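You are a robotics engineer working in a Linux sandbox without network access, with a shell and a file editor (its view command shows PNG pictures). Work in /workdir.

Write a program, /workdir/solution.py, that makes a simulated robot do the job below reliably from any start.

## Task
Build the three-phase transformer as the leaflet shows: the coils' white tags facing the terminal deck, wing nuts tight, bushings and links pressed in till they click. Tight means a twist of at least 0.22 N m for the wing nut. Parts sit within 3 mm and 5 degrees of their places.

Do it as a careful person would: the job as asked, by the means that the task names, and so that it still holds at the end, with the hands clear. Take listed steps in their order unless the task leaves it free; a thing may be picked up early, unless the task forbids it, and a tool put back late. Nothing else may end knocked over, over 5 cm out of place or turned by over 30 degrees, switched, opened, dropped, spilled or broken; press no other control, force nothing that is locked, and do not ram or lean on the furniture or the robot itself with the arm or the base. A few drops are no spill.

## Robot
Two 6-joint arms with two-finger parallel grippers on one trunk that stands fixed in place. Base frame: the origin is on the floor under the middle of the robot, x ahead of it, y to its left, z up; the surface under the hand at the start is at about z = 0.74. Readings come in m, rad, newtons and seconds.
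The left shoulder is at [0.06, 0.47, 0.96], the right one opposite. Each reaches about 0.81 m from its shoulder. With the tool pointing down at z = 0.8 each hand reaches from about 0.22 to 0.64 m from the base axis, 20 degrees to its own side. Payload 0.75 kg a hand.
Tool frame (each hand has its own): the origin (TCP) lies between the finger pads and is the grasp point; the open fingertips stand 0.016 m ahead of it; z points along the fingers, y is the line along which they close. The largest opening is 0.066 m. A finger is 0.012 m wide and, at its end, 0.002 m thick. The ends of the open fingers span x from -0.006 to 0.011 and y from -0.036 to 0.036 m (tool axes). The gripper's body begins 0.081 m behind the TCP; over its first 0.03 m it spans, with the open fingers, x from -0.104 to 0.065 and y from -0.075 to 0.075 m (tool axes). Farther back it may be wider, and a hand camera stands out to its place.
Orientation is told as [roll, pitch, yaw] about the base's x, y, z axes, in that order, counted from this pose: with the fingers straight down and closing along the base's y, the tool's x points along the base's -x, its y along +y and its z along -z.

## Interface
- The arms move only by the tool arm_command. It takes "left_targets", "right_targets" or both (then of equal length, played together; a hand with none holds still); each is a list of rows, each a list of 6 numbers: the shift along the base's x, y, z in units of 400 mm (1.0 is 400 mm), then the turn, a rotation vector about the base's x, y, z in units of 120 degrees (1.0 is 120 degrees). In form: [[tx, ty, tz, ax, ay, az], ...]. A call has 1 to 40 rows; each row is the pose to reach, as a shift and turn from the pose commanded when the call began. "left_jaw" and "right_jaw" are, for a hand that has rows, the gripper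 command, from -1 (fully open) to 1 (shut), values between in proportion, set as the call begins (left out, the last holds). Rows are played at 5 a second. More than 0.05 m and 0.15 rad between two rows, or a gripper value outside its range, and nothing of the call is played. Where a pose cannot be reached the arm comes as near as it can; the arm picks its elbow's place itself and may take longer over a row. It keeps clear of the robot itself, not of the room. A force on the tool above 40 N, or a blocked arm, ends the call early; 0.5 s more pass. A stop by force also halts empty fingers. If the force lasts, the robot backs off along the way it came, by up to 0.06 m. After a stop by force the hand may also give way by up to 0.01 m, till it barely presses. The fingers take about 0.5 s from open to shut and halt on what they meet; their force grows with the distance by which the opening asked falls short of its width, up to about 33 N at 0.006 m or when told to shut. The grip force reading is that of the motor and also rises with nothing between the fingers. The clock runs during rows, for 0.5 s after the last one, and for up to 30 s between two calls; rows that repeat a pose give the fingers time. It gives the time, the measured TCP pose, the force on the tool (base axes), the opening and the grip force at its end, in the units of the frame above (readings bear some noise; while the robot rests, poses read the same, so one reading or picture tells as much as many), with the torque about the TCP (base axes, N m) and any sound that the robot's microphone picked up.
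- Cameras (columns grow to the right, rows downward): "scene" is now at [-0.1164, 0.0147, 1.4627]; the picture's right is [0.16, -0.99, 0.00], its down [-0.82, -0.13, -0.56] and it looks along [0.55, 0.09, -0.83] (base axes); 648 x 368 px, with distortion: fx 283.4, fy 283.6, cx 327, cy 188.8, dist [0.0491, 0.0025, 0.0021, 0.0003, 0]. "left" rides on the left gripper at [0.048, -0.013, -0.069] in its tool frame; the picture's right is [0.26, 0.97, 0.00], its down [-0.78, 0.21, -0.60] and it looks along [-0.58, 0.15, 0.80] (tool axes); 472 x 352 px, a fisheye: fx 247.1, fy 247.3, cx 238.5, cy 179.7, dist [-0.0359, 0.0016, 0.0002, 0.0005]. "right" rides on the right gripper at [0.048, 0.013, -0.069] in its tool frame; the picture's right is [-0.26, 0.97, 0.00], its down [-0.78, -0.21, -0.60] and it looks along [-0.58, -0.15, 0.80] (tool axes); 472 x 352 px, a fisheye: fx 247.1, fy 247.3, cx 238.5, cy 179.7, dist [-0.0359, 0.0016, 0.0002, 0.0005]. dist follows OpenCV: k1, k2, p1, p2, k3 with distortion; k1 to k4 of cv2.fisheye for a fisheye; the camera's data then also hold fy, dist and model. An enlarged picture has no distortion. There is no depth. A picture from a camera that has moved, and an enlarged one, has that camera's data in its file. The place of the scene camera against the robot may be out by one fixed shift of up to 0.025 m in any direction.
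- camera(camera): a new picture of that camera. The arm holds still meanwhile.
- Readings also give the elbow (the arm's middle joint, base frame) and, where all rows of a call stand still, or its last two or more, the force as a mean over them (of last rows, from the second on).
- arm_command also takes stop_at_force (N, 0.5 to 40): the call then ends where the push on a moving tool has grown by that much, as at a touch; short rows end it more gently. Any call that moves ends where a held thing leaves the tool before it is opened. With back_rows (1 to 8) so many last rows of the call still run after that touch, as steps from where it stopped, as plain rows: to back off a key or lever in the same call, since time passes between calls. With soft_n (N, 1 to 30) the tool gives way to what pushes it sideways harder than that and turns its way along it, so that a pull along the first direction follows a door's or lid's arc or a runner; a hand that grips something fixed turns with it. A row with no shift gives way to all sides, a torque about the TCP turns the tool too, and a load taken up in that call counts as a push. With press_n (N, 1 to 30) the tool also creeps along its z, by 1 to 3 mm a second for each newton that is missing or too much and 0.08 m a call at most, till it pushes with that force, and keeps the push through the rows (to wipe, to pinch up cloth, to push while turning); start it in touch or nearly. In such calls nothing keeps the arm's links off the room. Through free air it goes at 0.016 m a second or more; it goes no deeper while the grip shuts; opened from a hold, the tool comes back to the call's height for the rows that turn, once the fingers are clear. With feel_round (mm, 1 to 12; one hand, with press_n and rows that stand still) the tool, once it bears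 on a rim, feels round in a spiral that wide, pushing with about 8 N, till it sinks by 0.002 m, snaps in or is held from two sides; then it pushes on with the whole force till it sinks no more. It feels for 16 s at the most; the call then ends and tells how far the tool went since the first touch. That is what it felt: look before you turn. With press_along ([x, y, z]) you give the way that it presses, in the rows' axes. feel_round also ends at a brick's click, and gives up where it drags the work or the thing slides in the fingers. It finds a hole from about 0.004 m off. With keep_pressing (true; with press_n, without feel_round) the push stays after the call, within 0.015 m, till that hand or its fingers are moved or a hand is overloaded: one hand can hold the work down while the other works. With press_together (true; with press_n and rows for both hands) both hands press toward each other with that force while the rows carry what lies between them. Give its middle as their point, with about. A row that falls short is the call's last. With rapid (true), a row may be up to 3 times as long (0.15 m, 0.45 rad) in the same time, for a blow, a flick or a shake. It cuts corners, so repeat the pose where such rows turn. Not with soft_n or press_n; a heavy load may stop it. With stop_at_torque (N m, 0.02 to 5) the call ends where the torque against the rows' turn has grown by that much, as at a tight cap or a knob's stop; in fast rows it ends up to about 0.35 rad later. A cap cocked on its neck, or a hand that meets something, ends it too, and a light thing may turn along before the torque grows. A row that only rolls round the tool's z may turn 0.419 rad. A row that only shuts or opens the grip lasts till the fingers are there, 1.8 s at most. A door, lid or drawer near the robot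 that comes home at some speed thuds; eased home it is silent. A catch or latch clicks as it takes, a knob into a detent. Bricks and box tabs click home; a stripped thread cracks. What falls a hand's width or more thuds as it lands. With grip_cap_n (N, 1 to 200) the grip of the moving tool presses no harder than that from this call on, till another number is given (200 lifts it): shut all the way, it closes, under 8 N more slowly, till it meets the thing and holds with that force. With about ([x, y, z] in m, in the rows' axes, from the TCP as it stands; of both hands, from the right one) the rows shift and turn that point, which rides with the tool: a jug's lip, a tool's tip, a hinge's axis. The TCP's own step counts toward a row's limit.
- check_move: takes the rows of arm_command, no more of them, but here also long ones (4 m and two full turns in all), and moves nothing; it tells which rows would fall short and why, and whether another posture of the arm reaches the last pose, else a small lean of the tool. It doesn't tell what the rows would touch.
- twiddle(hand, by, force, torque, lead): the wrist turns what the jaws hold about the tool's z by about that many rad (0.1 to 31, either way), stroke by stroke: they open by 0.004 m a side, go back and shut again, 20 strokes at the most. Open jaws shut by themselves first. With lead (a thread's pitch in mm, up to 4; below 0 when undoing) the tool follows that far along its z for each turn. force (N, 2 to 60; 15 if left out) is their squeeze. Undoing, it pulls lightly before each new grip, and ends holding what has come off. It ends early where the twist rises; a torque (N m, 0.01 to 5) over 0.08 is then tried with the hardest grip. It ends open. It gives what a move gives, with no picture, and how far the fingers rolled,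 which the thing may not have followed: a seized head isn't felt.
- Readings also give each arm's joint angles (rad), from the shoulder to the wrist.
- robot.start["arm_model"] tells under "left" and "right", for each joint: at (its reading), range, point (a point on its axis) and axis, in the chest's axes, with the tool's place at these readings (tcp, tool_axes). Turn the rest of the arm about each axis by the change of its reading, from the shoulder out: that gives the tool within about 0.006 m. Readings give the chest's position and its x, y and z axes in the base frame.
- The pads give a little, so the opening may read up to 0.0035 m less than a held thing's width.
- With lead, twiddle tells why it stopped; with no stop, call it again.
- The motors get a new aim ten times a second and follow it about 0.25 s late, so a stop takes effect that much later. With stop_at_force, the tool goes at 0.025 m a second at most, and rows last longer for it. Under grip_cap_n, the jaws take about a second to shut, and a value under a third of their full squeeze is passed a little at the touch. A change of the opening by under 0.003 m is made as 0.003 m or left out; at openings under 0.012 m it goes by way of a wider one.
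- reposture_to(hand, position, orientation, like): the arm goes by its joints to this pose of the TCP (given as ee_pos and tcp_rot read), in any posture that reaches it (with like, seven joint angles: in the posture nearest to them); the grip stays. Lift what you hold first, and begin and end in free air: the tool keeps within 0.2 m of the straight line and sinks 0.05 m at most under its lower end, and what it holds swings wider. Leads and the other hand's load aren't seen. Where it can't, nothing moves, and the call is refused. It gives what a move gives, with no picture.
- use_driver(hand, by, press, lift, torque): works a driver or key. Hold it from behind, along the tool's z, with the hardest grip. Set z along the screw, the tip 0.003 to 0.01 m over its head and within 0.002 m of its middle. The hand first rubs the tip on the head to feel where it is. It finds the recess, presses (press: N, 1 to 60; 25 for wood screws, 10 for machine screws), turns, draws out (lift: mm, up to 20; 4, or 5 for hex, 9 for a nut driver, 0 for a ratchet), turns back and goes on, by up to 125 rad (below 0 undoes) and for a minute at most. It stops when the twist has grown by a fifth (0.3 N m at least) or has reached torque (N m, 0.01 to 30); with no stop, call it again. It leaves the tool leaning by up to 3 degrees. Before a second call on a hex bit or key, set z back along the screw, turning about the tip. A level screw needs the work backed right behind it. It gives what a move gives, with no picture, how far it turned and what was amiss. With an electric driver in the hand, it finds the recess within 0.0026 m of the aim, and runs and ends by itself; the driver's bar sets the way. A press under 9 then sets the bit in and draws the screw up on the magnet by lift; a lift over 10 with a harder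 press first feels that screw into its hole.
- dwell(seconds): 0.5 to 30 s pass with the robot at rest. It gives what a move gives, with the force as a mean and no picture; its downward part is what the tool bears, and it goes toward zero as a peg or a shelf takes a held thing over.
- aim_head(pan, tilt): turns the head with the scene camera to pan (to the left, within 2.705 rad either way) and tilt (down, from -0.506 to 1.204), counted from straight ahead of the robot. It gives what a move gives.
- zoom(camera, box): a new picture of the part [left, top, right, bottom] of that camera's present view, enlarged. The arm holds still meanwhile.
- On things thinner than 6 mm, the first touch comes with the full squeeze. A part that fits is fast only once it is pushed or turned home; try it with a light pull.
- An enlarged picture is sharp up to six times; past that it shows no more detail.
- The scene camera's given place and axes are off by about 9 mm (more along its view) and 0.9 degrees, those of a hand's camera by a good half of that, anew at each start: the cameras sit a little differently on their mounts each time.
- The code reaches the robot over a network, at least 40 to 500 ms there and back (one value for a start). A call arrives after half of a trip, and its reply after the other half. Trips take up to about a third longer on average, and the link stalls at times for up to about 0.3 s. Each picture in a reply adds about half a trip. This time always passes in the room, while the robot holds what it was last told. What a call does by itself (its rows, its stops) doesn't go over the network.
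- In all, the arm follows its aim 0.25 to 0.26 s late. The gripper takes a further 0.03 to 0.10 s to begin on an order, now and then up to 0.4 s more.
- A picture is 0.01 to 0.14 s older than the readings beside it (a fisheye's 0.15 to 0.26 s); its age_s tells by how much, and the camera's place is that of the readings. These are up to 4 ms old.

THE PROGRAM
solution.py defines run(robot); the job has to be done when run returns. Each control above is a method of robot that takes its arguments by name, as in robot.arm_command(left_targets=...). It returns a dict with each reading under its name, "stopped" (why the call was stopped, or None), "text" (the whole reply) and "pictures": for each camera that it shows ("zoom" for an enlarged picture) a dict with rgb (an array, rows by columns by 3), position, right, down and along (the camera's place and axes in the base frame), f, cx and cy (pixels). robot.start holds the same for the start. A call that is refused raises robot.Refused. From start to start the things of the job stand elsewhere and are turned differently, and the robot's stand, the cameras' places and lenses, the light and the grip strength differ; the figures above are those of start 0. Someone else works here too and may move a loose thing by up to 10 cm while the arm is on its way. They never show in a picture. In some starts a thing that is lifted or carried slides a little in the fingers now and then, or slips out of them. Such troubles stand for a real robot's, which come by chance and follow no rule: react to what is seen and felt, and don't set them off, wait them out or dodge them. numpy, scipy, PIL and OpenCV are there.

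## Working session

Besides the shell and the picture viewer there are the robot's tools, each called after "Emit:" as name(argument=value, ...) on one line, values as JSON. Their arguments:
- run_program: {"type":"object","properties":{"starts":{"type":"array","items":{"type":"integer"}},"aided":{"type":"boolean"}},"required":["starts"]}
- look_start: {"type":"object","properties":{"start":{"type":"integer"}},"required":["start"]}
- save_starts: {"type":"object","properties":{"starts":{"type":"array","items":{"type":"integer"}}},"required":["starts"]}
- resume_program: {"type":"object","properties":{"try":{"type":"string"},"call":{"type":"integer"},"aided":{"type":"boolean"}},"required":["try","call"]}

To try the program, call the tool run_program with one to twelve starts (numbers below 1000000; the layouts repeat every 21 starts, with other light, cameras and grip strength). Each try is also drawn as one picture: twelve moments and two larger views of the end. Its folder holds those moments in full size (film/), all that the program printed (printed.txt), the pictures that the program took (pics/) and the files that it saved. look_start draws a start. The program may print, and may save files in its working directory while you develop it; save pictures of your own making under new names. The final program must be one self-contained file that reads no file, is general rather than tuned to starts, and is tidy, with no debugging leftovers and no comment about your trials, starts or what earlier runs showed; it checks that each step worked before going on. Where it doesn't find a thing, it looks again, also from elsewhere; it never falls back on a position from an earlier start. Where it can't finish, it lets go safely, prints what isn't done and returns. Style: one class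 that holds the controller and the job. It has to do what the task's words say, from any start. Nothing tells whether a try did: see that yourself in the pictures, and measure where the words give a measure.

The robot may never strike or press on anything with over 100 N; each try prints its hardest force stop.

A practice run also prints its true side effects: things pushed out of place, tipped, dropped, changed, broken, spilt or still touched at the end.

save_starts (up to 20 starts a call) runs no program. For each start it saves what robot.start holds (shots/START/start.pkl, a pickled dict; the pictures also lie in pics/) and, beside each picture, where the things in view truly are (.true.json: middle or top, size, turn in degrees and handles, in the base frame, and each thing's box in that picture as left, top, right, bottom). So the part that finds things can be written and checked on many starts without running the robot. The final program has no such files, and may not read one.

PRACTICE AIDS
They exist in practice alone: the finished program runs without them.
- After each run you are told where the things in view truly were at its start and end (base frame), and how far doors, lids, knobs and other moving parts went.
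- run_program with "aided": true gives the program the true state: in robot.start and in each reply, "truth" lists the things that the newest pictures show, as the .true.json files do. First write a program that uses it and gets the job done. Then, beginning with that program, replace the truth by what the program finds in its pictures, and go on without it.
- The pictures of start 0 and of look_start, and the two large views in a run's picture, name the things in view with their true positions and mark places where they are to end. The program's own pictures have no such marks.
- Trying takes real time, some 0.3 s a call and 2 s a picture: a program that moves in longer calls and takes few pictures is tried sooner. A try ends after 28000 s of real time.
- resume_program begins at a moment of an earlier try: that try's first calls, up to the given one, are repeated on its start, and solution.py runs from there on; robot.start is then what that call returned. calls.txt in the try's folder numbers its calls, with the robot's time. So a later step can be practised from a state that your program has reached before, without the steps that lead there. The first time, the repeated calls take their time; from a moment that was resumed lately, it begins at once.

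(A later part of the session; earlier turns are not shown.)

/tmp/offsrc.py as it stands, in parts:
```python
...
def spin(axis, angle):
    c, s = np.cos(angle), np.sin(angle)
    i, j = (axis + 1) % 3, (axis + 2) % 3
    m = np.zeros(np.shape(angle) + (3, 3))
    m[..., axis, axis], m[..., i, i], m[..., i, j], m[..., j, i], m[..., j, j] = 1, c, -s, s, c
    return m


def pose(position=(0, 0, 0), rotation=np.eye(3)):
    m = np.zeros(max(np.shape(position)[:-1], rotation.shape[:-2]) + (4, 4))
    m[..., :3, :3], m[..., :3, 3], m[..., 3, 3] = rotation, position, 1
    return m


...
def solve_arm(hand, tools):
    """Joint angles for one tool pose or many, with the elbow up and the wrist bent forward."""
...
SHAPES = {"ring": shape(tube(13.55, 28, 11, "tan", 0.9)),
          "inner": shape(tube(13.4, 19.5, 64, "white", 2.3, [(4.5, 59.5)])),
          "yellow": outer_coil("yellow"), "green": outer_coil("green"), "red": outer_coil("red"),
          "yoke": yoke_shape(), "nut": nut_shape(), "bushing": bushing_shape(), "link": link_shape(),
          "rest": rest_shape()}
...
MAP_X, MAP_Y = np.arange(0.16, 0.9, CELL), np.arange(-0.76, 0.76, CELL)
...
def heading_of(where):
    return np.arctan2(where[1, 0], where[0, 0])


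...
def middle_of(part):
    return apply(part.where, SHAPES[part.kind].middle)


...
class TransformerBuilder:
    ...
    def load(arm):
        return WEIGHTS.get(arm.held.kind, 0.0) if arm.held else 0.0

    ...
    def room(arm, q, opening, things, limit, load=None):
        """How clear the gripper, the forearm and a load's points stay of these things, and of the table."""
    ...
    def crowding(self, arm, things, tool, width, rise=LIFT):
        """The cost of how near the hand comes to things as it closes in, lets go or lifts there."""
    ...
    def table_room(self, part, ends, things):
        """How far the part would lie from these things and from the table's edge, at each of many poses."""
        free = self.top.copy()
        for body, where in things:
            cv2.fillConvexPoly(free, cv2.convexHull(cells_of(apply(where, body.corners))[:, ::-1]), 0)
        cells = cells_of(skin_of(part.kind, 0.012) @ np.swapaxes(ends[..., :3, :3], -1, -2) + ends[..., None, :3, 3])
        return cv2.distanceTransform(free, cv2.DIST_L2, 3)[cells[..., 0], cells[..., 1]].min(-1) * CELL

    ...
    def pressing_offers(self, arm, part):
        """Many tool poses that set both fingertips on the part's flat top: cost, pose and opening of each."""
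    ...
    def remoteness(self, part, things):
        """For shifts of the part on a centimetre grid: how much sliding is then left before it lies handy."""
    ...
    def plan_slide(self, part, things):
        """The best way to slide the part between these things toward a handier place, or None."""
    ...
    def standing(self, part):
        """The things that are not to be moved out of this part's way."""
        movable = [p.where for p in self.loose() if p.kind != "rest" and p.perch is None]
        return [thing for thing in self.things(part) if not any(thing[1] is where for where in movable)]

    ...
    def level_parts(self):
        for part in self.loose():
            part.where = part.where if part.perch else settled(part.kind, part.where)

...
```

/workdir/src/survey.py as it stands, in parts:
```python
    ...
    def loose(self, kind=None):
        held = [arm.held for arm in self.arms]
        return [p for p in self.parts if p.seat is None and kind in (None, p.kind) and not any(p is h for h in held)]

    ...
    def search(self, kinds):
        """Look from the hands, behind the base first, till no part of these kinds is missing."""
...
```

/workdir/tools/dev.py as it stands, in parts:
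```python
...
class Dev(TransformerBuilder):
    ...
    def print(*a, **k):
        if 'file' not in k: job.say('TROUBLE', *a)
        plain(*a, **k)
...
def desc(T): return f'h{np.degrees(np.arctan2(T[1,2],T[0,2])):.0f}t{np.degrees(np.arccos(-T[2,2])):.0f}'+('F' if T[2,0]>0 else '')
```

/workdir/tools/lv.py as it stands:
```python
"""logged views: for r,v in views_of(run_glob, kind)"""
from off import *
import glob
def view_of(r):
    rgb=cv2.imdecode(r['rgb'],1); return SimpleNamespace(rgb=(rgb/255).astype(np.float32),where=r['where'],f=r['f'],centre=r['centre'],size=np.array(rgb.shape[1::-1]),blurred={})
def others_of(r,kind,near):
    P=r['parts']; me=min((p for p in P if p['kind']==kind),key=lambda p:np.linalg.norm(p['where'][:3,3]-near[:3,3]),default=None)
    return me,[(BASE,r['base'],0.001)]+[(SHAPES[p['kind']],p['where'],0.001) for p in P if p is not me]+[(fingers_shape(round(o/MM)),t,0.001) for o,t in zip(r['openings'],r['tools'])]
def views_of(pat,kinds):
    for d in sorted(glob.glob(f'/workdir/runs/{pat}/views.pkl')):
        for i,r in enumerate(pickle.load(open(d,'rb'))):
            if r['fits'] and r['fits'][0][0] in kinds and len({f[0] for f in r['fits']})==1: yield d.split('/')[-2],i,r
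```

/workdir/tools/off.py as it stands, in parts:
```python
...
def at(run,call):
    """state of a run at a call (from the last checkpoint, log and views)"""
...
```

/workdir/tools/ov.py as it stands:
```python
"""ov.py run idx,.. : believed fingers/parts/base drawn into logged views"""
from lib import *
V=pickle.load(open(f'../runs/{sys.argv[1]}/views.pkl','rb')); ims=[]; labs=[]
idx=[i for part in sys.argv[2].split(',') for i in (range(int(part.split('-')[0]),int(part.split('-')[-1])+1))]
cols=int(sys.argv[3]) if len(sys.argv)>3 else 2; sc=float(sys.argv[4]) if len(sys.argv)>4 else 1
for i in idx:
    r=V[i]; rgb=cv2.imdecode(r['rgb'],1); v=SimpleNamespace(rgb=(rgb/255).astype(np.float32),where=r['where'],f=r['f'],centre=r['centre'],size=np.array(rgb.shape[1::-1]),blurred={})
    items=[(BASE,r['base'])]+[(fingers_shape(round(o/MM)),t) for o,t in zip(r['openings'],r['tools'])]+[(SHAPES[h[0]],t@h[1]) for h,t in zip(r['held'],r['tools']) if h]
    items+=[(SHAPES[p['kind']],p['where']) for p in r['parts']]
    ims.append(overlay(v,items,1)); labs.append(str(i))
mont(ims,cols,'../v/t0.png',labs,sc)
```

```bash
cd /workdir/tools && cat > s9.py <<'EOF'
from lv import *
s=at('044_start130',324)
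V=pickle.load(open('/workdir/runs/044_start130/views.pkl','rb'))
print([(p.kind,(middle_of(p)*1000).round()[:2].tolist()) for p in s.loose()], s.base[:3,3])
w=[p['where'] for p in V[120]['parts'] if p['kind']=='yoke'][0]
p=s.loose('yoke')[0]; p.where=w; s.level_parts(); print(middle_of(p),np.degrees(heading_of(p.where)),p.where[2,:3])
def show(m): return m and (m.part.kind,m.arm.hand,getattr(m,'way','lift'),round(m.cost,1),desc(m.take),(m.take[:3,3]*1000).round(),round(m.width*1000),None if m.stroke is None else (m.stroke*1000).round(), m.end[:3,3].round(3) if m.stroke is None else '')
for things in (s.things(p),s.standing(p)):
    print('  slide',show(s.plan_slide(p,things)))
arm=s.arms[1]; O=sorted(s.pressing_offers(arm,p),key=lambda o:o[0]); print(len(O),[round(o[0],1) for o in O[:600:60]])
print(sum(np.isfinite(s.crowding(arm,s.standing(p),o[1],o[2])) for o in O[:100]), sum(s.room(arm, solve_arm(arm.hand, o[1]), o[2], [(SHAPES['yoke'],p.where)], 0.001)[0]>=0 for o in O[:100]))
left=s.remoteness(p,s.standing(p)); print((left[22:38,22:40]*100).round().astype(int))
strokes = spin(2, np.arange(24) * np.pi / 12)[:, None, :, 0] * np.arange(16)[:, None] * 0.01
print((s.table_room(p, pose(strokes) @ p.where, s.standing(p))*1000).round().astype(int)[8:18,:9])
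pickle.dump(s.top,open('/tmp/top.pkl','wb')); print(MAP_X[s.top.any(1)][[0,-1]],MAP_Y[s.top.any(0)][[0,-1]])
EOF
python s9.py 2>&1 | cut -c1-300
```

```text
[('link', [457.0, -441.0]), ('link', [587.0, -389.0]), ('bushing', [544.0, -502.0]), ('bushing', [475.0, -184.0]), ('bushing', [525.0, -259.0]), ('nut', [614.0, -327.0]), ('nut', [401.0, -308.0]), ('yoke', [693.0, -219.0]), ('rest', [555.0, -406.0])] [ 0.62  -0.033  0.74 ]
[ 0.671 -0.249  0.753] 97.15618175511041 [ 0.024 -0.087  0.996]
  slide None
  slide None
0 []
0 0
[[145 147 148 150 151 153 155 137  37  36  37  36 136 172 174 177 180 183]
 [151 152 154 154 152 149 147 139  39  39  39  39 139 177 180 182 185 188]
 [ 59  59  57  54  52  49  47  44  42  41  42  41 141 182 185 188 190 193]
 [ 62  62  59  57  54  52  49  47  44  44  44  44 144 188 190 193 196 199]
 [ 64  64  62  59  57  54  52  49  47  46  47  46 146 193 196 198 201 204]
 [ 67  67  64  62  59  57  54  52  49  49  49  49 149 199 201 204 206 209]
 [ 67  66  65  64  62  59  57  54  52  51  52  51 151 204 207 209 212 215]
 [ 64  63  62  61  60  59  56  54  53  52  53  52 152 210 212 215 217 220]
 [ 62  61  60  59  58  57  56  55  54  53  54  53 153 215 218 220 223 225]
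 [ 63  62  61  60  59  58  57  56  55  54  55  54 154 221 223 226 228 231]
 [ 64  63  62  61  60  59  58  57  56  55  56  55 155 161 163 164 165 166]
 [ 65  64  63  62  61  60  59  58  57  56  57  56  59  61  63  64  65  66]
 [ 66  65  64  63  62  61  60  59  58  57  58  57  58  59  60  61  62  63]
 [ 67  66  65  64  63  62  61  60  59  58  59  58  59  60  61  62  63  64]
 [ 68  67  66  65  64  63  62  61  60  59  60  59  60  61  62  63  64  65]
 [ 69  68  67  66  65  64  63  62  61  60  61  60  61  62  63  64  67  68]]
[[17 10  0  0  0  0  0  0  0]
 [17 10  4  0  0  0  0  0  0]
 [17 11  6  0  0  0  0  0  0]
 [17 15 10  8  4  2  0  0  0]
 [17 17 15 15 15 15 15 15 15]
 [17 19 19 21 25 27 29 23 14]
 [17 21 25 29 34 38 36 29 19]
 [17 25 30 34 42 48 46 36 29]
 [17 25 34 41 48 55 55 50 44]
 [17 27 36 44 53 63 69 65 60]]
[0.22  0.898] [-0.626  0.564]
```

```bash
cd /workdir && grep -B22 "TROUBLE nut: the nut is not on its stud" runs/044_start117/say.txt | cut -c1-170; echo; grep -B24 -A8 "TROUBLE nut: the hand did not rise" runs/044_start125/say.txt | cut -c1-170
```

```text
[665 v160 1247s]      glide True err [-1.1 -0.4 -3.7] [ 0.  2. -0.] F [ 4.  1. -0.] w 34.8
[666 v160 1248s]      glide True err [2.3 0.7 8.6] [10. -1. -2.] F [ 2.  1. -2.] w 34.8
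[667 v160 1249s]      glide True err [ 0.6 -0.6 -5.3] [-2.  1. -8.] F [-5. -2.  2.] w 34.8
[668 v160 1250s]      glide True err [-0.1 -0.6  2.7] [ 1. -2.  0.] F [-7. -3.  2.] w 34.8
[668 v160 1250s]     press from 8.2
[669 v160 1252s]        push 3 [ 0.2 -0.1  7.5] [ 1. -2.  0.] F [2. 0. 1.] w 34.8
[671 v160 1254s]     press True to 9.4
[673 v160 1258s]    robot: arm_command ['heard: thud'] 
[674 v160 1261s]      glide True err [2.3 2.3 6. ] [ 13. -10.   3.] F [ 4.  3. -2.] w 52.8
[674 v160 1261s] checkpoint nut on
[674 v160 1261s]    sweep right 108 ['h94t45', 'h40t45', 'h-14t45']
[677 v160 1272s]      glide True err [ 0.2 -0.5 -1.5] [  3.   6. -10.] F [-4. -3.  1.] w 47.8
[678 v161 1272s]     nut False 0.15 yaw 136 z 10.7 []
[680 v161 1276s]      glide True err [-0.1  1.7  4.4] [ 8. -6.  5.] F [-1. -1.  1.] w 47.8
[681 v161 1277s]      glide True err [-0.6  0.4 -1.8] [ 1.  9. -1.] F [1. 1. 1.] w 47.8
[682 v161 1279s]      shut w 5.4 g 33.2 T [ 0.19 -0.13 -0.03]
[689 v161 1289s]     stroke 108 tight False twists [-0.03  0.11  0.2   0.26  0.22  0.19] calls 8 dz -2.7
[690 v162 1289s]     nut False 0.22 yaw 136 z 10.7 []
[692 v162 1295s]      glide True err [-1.5  0.1  1.2] [ 2. -6. 11.] F [ 5.  4. -1.] w 47.8
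[693 v162 1297s]      shut w 0.0 g 25.6 T [-0.05  0.06  0.1 ]
[697 v162 1304s]     stroke 108 tight False twists [0.11 0.01 0.06 0.04] calls 5 dz 0.8
[698 v163 1304s]     nut False 0.12 yaw 136 z 10.7 []
[698 v163 1304s] TROUBLE nut: the nut is not on its stud

[759 v172 1452s]      shut w 35.0 g 33.0 T [-0.02  0.02 -0.01]
[760 v172 1454s]      glide True err [-0.6  0.1 -1.8] [-0.  0. -2.] F [ 2.  1. -3.] w 35.0
[761 v173 1454s]    load True 0.66 4 [-1.2 -0.1 -0.9] [-0.8  0.7 -0.8]
[764 v174 1466s]    load True 0.67 4 [-0.  -0.1  0.2] [ 0.3  0.7 -0.2]
[765 v174 1468s]      glide True err [-1.3  0.1 -2.3] [ 1.  4. -0.] F [3. 2. 1.] w 35.0
[766 v174 1470s]      glide True err [1.  0.2 1.9] [ 1. -2.  7.] F [-2. -3.  1.] w 35.0
[768 v174 1474s]      glide True err [1.9 0.3 3.3] [ 8. -3.  3.] F [ 1. -1. -2.] w 53.0
[769 v175 1474s]    part nut 0.71/112 [0.6 1.6 0.1] [-7.8  8.   0.3]
[769 v175 1474s] MOVE nut right seat d0 L0 2.7 [342.   2. 748.] h129t34 h90t55F [ 571. -146.  873.] w36 a0 M9.5/12.2
[772 v176 1483s]    part nut 0.82/106 [ 1.4 -0.  -0.2] [-6.   9.6 -0.3]
[773 v176 1486s]      glide True err [ 0.7 -0.6 -0.1] [2. 1. 1.] F [-1. -2.  1.] w 53.0
[774 v177 1486s]    part nut 0.77/106 [0.  0.2 0. ] [-0.1  0.2 -0.1]
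[775 v177 1488s]      glide True err [-0.4 -4.8 -0.5] [-8. 13. -1.] F [-4. -7. 10.] w 51.7
[776 v177 1489s]      glide True err [-1.   4.2 -0.4] [ 2. -3. -2.] F [-4. -4.  2.] w 53.0
[777 v177 1491s]      shut w 34.8 g 32.7 T [-0.03  0.1   0.07]
[778 v177 1493s]      glide True err [-0.4  5.2 -0.1] [  7. -13.   1.] F [ 4.  4. -4.] w 34.8
[779 v178 1493s]    load True 0.83 4 [-2.1  0.1  0.3] [-0.2  1.7 -3.2]
[782 v178 1505s]      glide True err [ 3.7  1.1 16. ] [  4. -32.  -1.] F [-1.  0.  1.] w 34.8
[783 v179 1505s]    load True 0.65 4 [ 0.2  0.1 -0.3] [-0.3  0.  -0.1]
[784 v180 1505s]    seat 0.52/141 [-0.  -1.9 -0.1] [-0.  -0.1 -0.4]
[784 v180 1505s]      glide False err [ 3.9  3.5 21. ] [  5. -34.  -2.] F [-1.  0.  1.] w 34.8
[784 v180 1505s]      glide False err [  0.   0. -12.] [0. 0. 0.] F [-1.  0.  1.] w 34.8
[784 v180 1505s]      glide False err [  0.   0. -12.] [0. 0. 0.] F [-1.  0.  1.] w 34.8
[784 v180 1505s]      glide False err [  0.   0. -12.] [0. 0. 0.] F [-1.  0.  1.] w 34.8
[784 v180 1505s] TROUBLE nut: the hand did not rise
[786 v180 1508s]    robot: arm_command ['heard: thud'] 
[786 v180 1508s]      glide False err [-13.3  34.1 -26.1] [0. 0. 0.] F [-1. -0.  1.] w 52.7
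[786 v180 1508s]      glide False err [ -8.   20.5 -15.7] [0. 0. 0.] F [-1. -0.  1.] w 52.7
[787 v180 1510s]      glide False err [-13.3  34.1 -26.1] [0. 0. 0.] F [-0. -0.  1.] w 65.8
[787 v180 1510s]      glide False err [ -8.   20.5 -15.7] [0. 0. 0.] F [-0. -0.  1.] w 65.8
[788 v180 1516s]    robot: arm_command ['stopped in row 26 (right hand): the arm was blocked; the commanded pose is now the measured one'] stopped in row 26 (right hand):
[788 v180 1516s]   travel failed
[789 v181 1516s] INSPECT nut False 0.17 [0. 0. 0.] [0. 0. 0.] []
```

```bash
cd /workdir/tools && cat > s24.py <<'EOF'
import glob,re,pickle,numpy as np
rows=[]
for d in sorted(glob.glob('/workdir/runs/0[34]*_start*/')):
    try: L=open(d+'say.txt').read().split('\n')
    except: continue
    log=None
    for i,l in enumerate(L):
        if 'MOVE nut' in l and ' seat ' in l:
            seq=[]
            for m in L[i+1:]:
                if 'MOVE' in m or 'TROUBLE' in m or re.search(r'\]\s+nut (True|False)',m): end=m; break
                seq.append(m)
            seats=[k for k,m in enumerate(seq) if '   seat ' in m]
            if not seats: continue
            tail=seq[seats[-1]:]; stop=next((k for k,m in enumerate(tail) if 'checkpoint' in m),None)
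            pre=tail[:stop-1] if stop else tail
            pr=[m for m in pre if 'press True' in m]; gl=[m for m in pre if 'glide' in m]
            if not gl: continue
            last=(pr or gl)[-1]; n=int(last[1:].split()[0])
            h=float(pr[-1].split()[-1]) if pr else 5.5+float(re.search(r'err \[([^\]]*)\]',gl[-1]).group(1).split()[2])
            log=log or pickle.load(open(d+'log.pkl','rb')); hand=l.split()[5]
            z=[log[k]['reply'].get(hand+'_ee_pos',[0,0,0])[2] for k in (n-1,n)]; w=log[n]['reply'].get(hand+'_width',0)
            res=re.sub(r'^\[.*?\]\s+','',end); res=' '.join(res.split()[1:3]+res.split()[5:7]) if res.startswith('nut') else res[13:35]
            rows.append(f"{d.split('/')[-2][:3]}_{d.split('start')[-1][:-1]} n{len(seats)} {'p' if pr else 'g'}{h:.1f}>{h+(z[1]-z[0])*1000:.1f} w{w*1000:.0f} {res}")
print(len(rows)); [print(' | '.join(rows[i:i+3])) for i in range(0,len(rows),3)]
EOF
python s24.py | cut -c1-200
```

```text
82
031_27 n1 p6.4>6.9 w35 True 0.87 z 4.4 | 031_27 n1 p5.1>9.3 w35 True 0.79 z 5.1 | 031_7 n2 p6.7>10.0 w35 True 0.8 z 5.5
031_7 n1 p5.4>-3.4 w35 True 0.88 z 5.5 | 031_9 n1 p5.4>7.4 w35 True 0.88 z 6.3 | 031_9 n1 p5.7>3.6 w15 the part slipped out o
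032_10 n1 g6.3>4.6 w35 True 0.8 z 6.1 | 032_10 n1 g6.1>10.1 w35 True 0.85 z 5.6 | 032_11 n2 p5.7>8.3 w35 True 0.85 z 5.2
032_12 n1 p5.6>3.9 w35 True 0.85 z 5.5 | 032_12 n1 p5.2>5.8 w35 True 0.88 z 4.9 | 032_13 n1 g5.2>2.9 w35 True 0.89 z 5.2
032_13 n1 g5.9>3.2 w35 True 0.86 z 6.0 | 032_21 n1 p7.3>9.4 w35 True 0.8 z 5.2 | 032_21 n1 g4.4>-0.6 w35 True 0.9 z 5.5
032_25 n1 g7.3>9.7 w35 True 0.71 z 6.1 | 032_25 n5 p6.3>9.0 w35 True 0.89 z 6.2 | 033_14 n1 p5.1>7.5 w35 True 0.81 z 4.2
033_14 n5 p5.5>8.1 w35 True 0.92 z 5.9 | 033_16 n1 g6.0>6.7 w35 True 0.84 z 6.2 | 033_16 n1 p7.7>10.3 w35 True 0.89 z 5.3
033_17 n1 p6.8>1.5 w35 True 0.8 z 5.3 | 033_17 n1 g5.0>-0.0 w35 True 0.87 z 5.1 | 033_18 n1 p6.8>5.0 w35 True 0.81 z 5.7
033_18 n1 g5.0>3.3 w34 True 0.92 z 5.1 | 033_19 n1 g6.9>8.8 w35 True 0.88 z 5.2 | 033_19 n1 p5.9>8.3 w35 True 0.86 z 5.7
033_20 n1 p6.4>6.6 w35 True 0.8 z 5.6 | 033_20 n1 g6.2>5.7 w35 True 0.87 z 5.9 | 036_32 n1 p5.8>6.8 w35 True 0.87 z 5.5
036_35 n1 p5.4>7.2 w35 True 0.83 z 4.6 | 036_35 n1 p6.0>9.7 w35 True 0.86 z 5.8 | 036_36 n1 p5.3>-5.2 w35 True 0.78 z 5.8
036_36 n1 g7.2>-1.0 w34 True 0.77 z 5.2 | 036_39 n1 p5.5>4.8 w35 True 0.79 z 5.6 | 036_39 n1 p7.4>6.5 w3 the part slipped out o
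036_40 n1 p7.2>8.8 w35 True 0.87 z 5.9 | 036_40 n1 g16.7>16.8 w34 the part slipped out o | 036_42 n1 g6.2>9.8 w35 True 0.85 z 5.4
036_42 n1 g7.5>1.1 w35 True 0.9 z 5.3 | 038_103 n1 g7.4>8.3 w35 True 0.85 z 4.9 | 038_103 n1 g4.6>7.1 w35 True 0.8 z 5.2
038_60 n1 g6.8>6.1 w35 True 0.78 z 6.4 | 038_60 n1 g9.8>7.4 w14 the part slipped out o | 039_105 n1 g7.1>0.8 w14 the part slipped out o
039_105 n1 g5.7>-4.6 w35 True 0.91 z 5.6 | 039_106 n2 p6.4>6.0 w35 True 0.87 z 5.3 | 039_106 n5 g6.1>-2.0 w35 True 0.86 z 5.0
039_107 n1 p6.3>5.9 w34 True 0.77 z 6.0 | 039_107 n1 p7.5>9.2 w34 True 0.74 z 5.3 | 039_108 n1 g6.0>4.2 w35 True 0.86 z 5.6
039_108 n2 g6.6>3.7 w34 True 0.87 z 5.6 | 039_110 n1 g6.7>0.5 w35 True 0.84 z 4.9 | 039_110 n1 p7.3>-5.9 w35 True 0.85 z 5.3
039_112 n1 p6.4>10.3 w35 True 0.86 z 4.5 | 039_112 n4 p6.0>-1.9 w35 True 0.88 z 4.9 | 039_113 n1 p6.1>6.6 w35 True 0.86 z 6.5
039_113 n2 g5.0>-1.9 w15 the part slipped out o | 039_114 n1 p6.7>6.6 w35 True 0.81 z 6.3 | 039_114 n1 p5.1>6.5 w35 True 0.87 z 6.0
039_115 n1 p6.2>7.3 w35 True 0.83 z 5.8 | 039_115 n1 g6.8>10.7 w35 True 0.88 z 5.6 | 044_117 n3 p8.9>6.5 w35 True 0.52 z 6.2
044_117 n1 p9.4>3.0 w35 False 0.15 z 10.7 | 044_119 n1 g6.4>8.1 w35 True 0.81 z 5.4 | 044_119 n1 g6.2>8.5 w35 True 0.86 z 6.3
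044_120 n2 p5.9>-7.9 w35 True 0.87 z 5.7 | 044_120 n2 p5.7>1.2 w35 True 0.82 z 5.2 | 044_121 n1 p6.7>6.4 w35 True 0.87 z 6.5
044_121 n1 g6.5>9.3 w35 True 0.86 z 5.4 | 044_122 n1 p6.0>1.0 w34 True 0.84 z 5.5 | 044_122 n1 g5.8>0.5 w35 True 0.87 z 4.8
044_123 n1 g7.2>5.9 w35 True 0.76 z 5.7 | 044_123 n1 g5.5>3.0 w34 True 0.88 z 5.2 | 044_124 n3 p6.8>8.7 w35 True 0.84 z 5.0
044_124 n1 p5.1>7.4 w34 True 0.8 z 5.5 | 044_125 n1 g7.1>7.7 w35 True 0.84 z 5.4 | 044_125 n1 g-6.5>916.4 w35 the hand did not rise
044_132 n1 p6.6>9.2 w35 True 0.87 z 5.3 | 044_132 n5 p7.4>2.1 w35 True 0.85 z 5.4 | 044_137 n1 p6.7>7.7 w35 True 0.84 z 5.1
044_137 n1 p6.7>10.7 w35 True 0.82 z 5.9
```

```bash
cd /workdir && awk '/^\[(6[5-6][0-9]) /' runs/044_start117/say.txt | cut -c1-150 | head -24; cd tools; python ov.py 044_start117 157,158,159,160,161 5 0.8 2>&1 | tail -3
```

```text
[651 v155 1222s] INSPECT nut True 0.87 [0.  0.  0.1] [ -0.3   0.4 132.3] []
[651 v155 1222s] MOVE nut right seat d0 L0 2.7 [ 463. -354.  748.] h-28t14 h90t75F [565. -48. 873.] w36 a0 M7.1/12.2
[654 v156 1229s]    part nut 0.76/109 [-3.5 -0.7 -1.2] [-0.3 -0.3 -0.4]
[655 v156 1231s]      glide True err [-2.  -1.   0.3] [-3.  3.  7.] F [-2. -1.  1.] w 52.8
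[656 v157 1231s]    part nut 0.78/106 [0.2 0.1 0.1] [-0.4 -0.1 -0.3]
[657 v157 1234s]      glide True err [-2.   1.3 -0.9] [ 0. -1. -4.] F [-2. -1.  2.] w 52.8
[658 v157 1235s]      shut w 34.8 g 32.9 T [-0.03  0.03  0.01]
[659 v157 1237s]      glide True err [-0.3 -1.3 -1.3] [1. 7. 3.] F [ 1.  1. -3.] w 34.8
[660 v158 1237s]    load True 0.75 4 [-1. -0.  0.] [-0.5 -0.1 -0. ]
[662 v158 1245s]      glide True err [-0.2 -0.8 -2.4] [-10.   1.   1.] F [2. 2. 0.] w 34.8
[663 v159 1245s]    load True 0.78 4 [ 0.   0.  -0.1] [ 0.  -0.2  0.1]
[664 v160 1245s]    seat 0.66/65 [-1.4 -0.8 -1.3] [-0.2  0.1 -0. ]
[665 v160 1247s]      glide True err [-1.1 -0.4 -3.7] [ 0.  2. -0.] F [ 4.  1. -0.] w 34.8
[666 v160 1248s]      glide True err [2.3 0.7 8.6] [10. -1. -2.] F [ 2.  1. -2.] w 34.8
[667 v160 1249s]      glide True err [ 0.6 -0.6 -5.3] [-2.  1. -8.] F [-5. -2.  2.] w 34.8
[668 v160 1250s]      glide True err [-0.1 -0.6  2.7] [ 1. -2.  0.] F [-7. -3.  2.] w 34.8
[668 v160 1250s]     press from 8.2
[669 v160 1252s]        push 3 [ 0.2 -0.1  7.5] [ 1. -2.  0.] F [2. 0. 1.] w 34.8
```

View /workdir/v/t0.png

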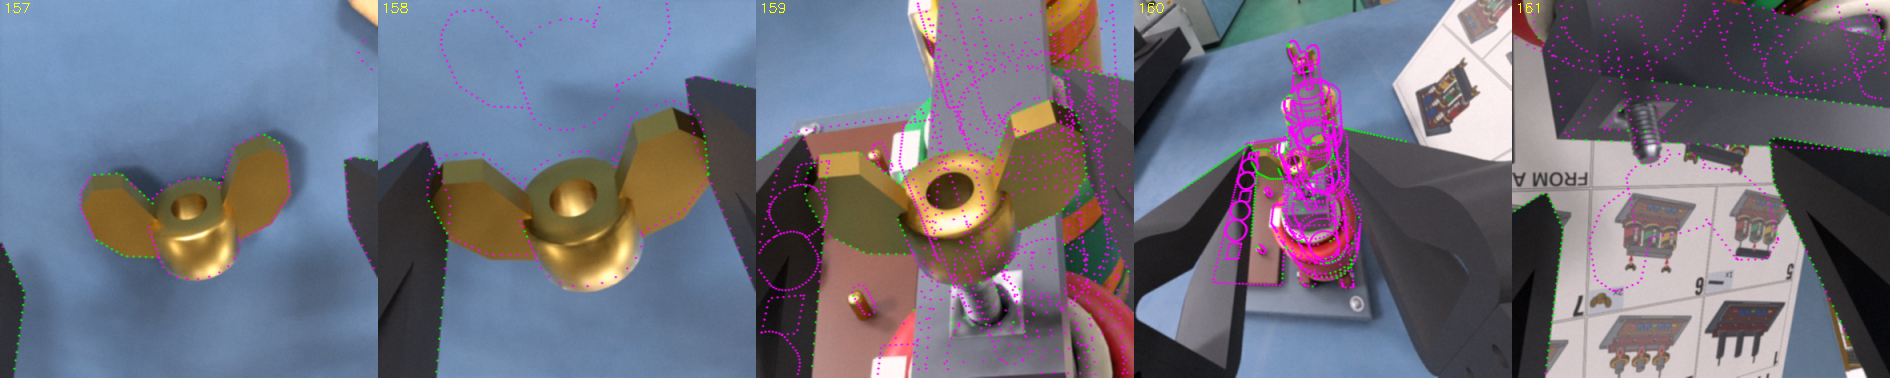

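```bash
cd /workdir && wc -l src/*.py
```

```text
    42 src/consts.py
   338 src/control.py
   238 src/finding.py
   116 src/grips.py
   212 src/handling.py
    11 src/head.py
   135 src/job.py
   142 src/kin.py
   116 src/models.py
   199 src/mounting.py
   324 src/planning.py
   182 src/raking.py
   151 src/shapes.py
   108 src/survey.py
   203 src/vision.py
  2517 total
```

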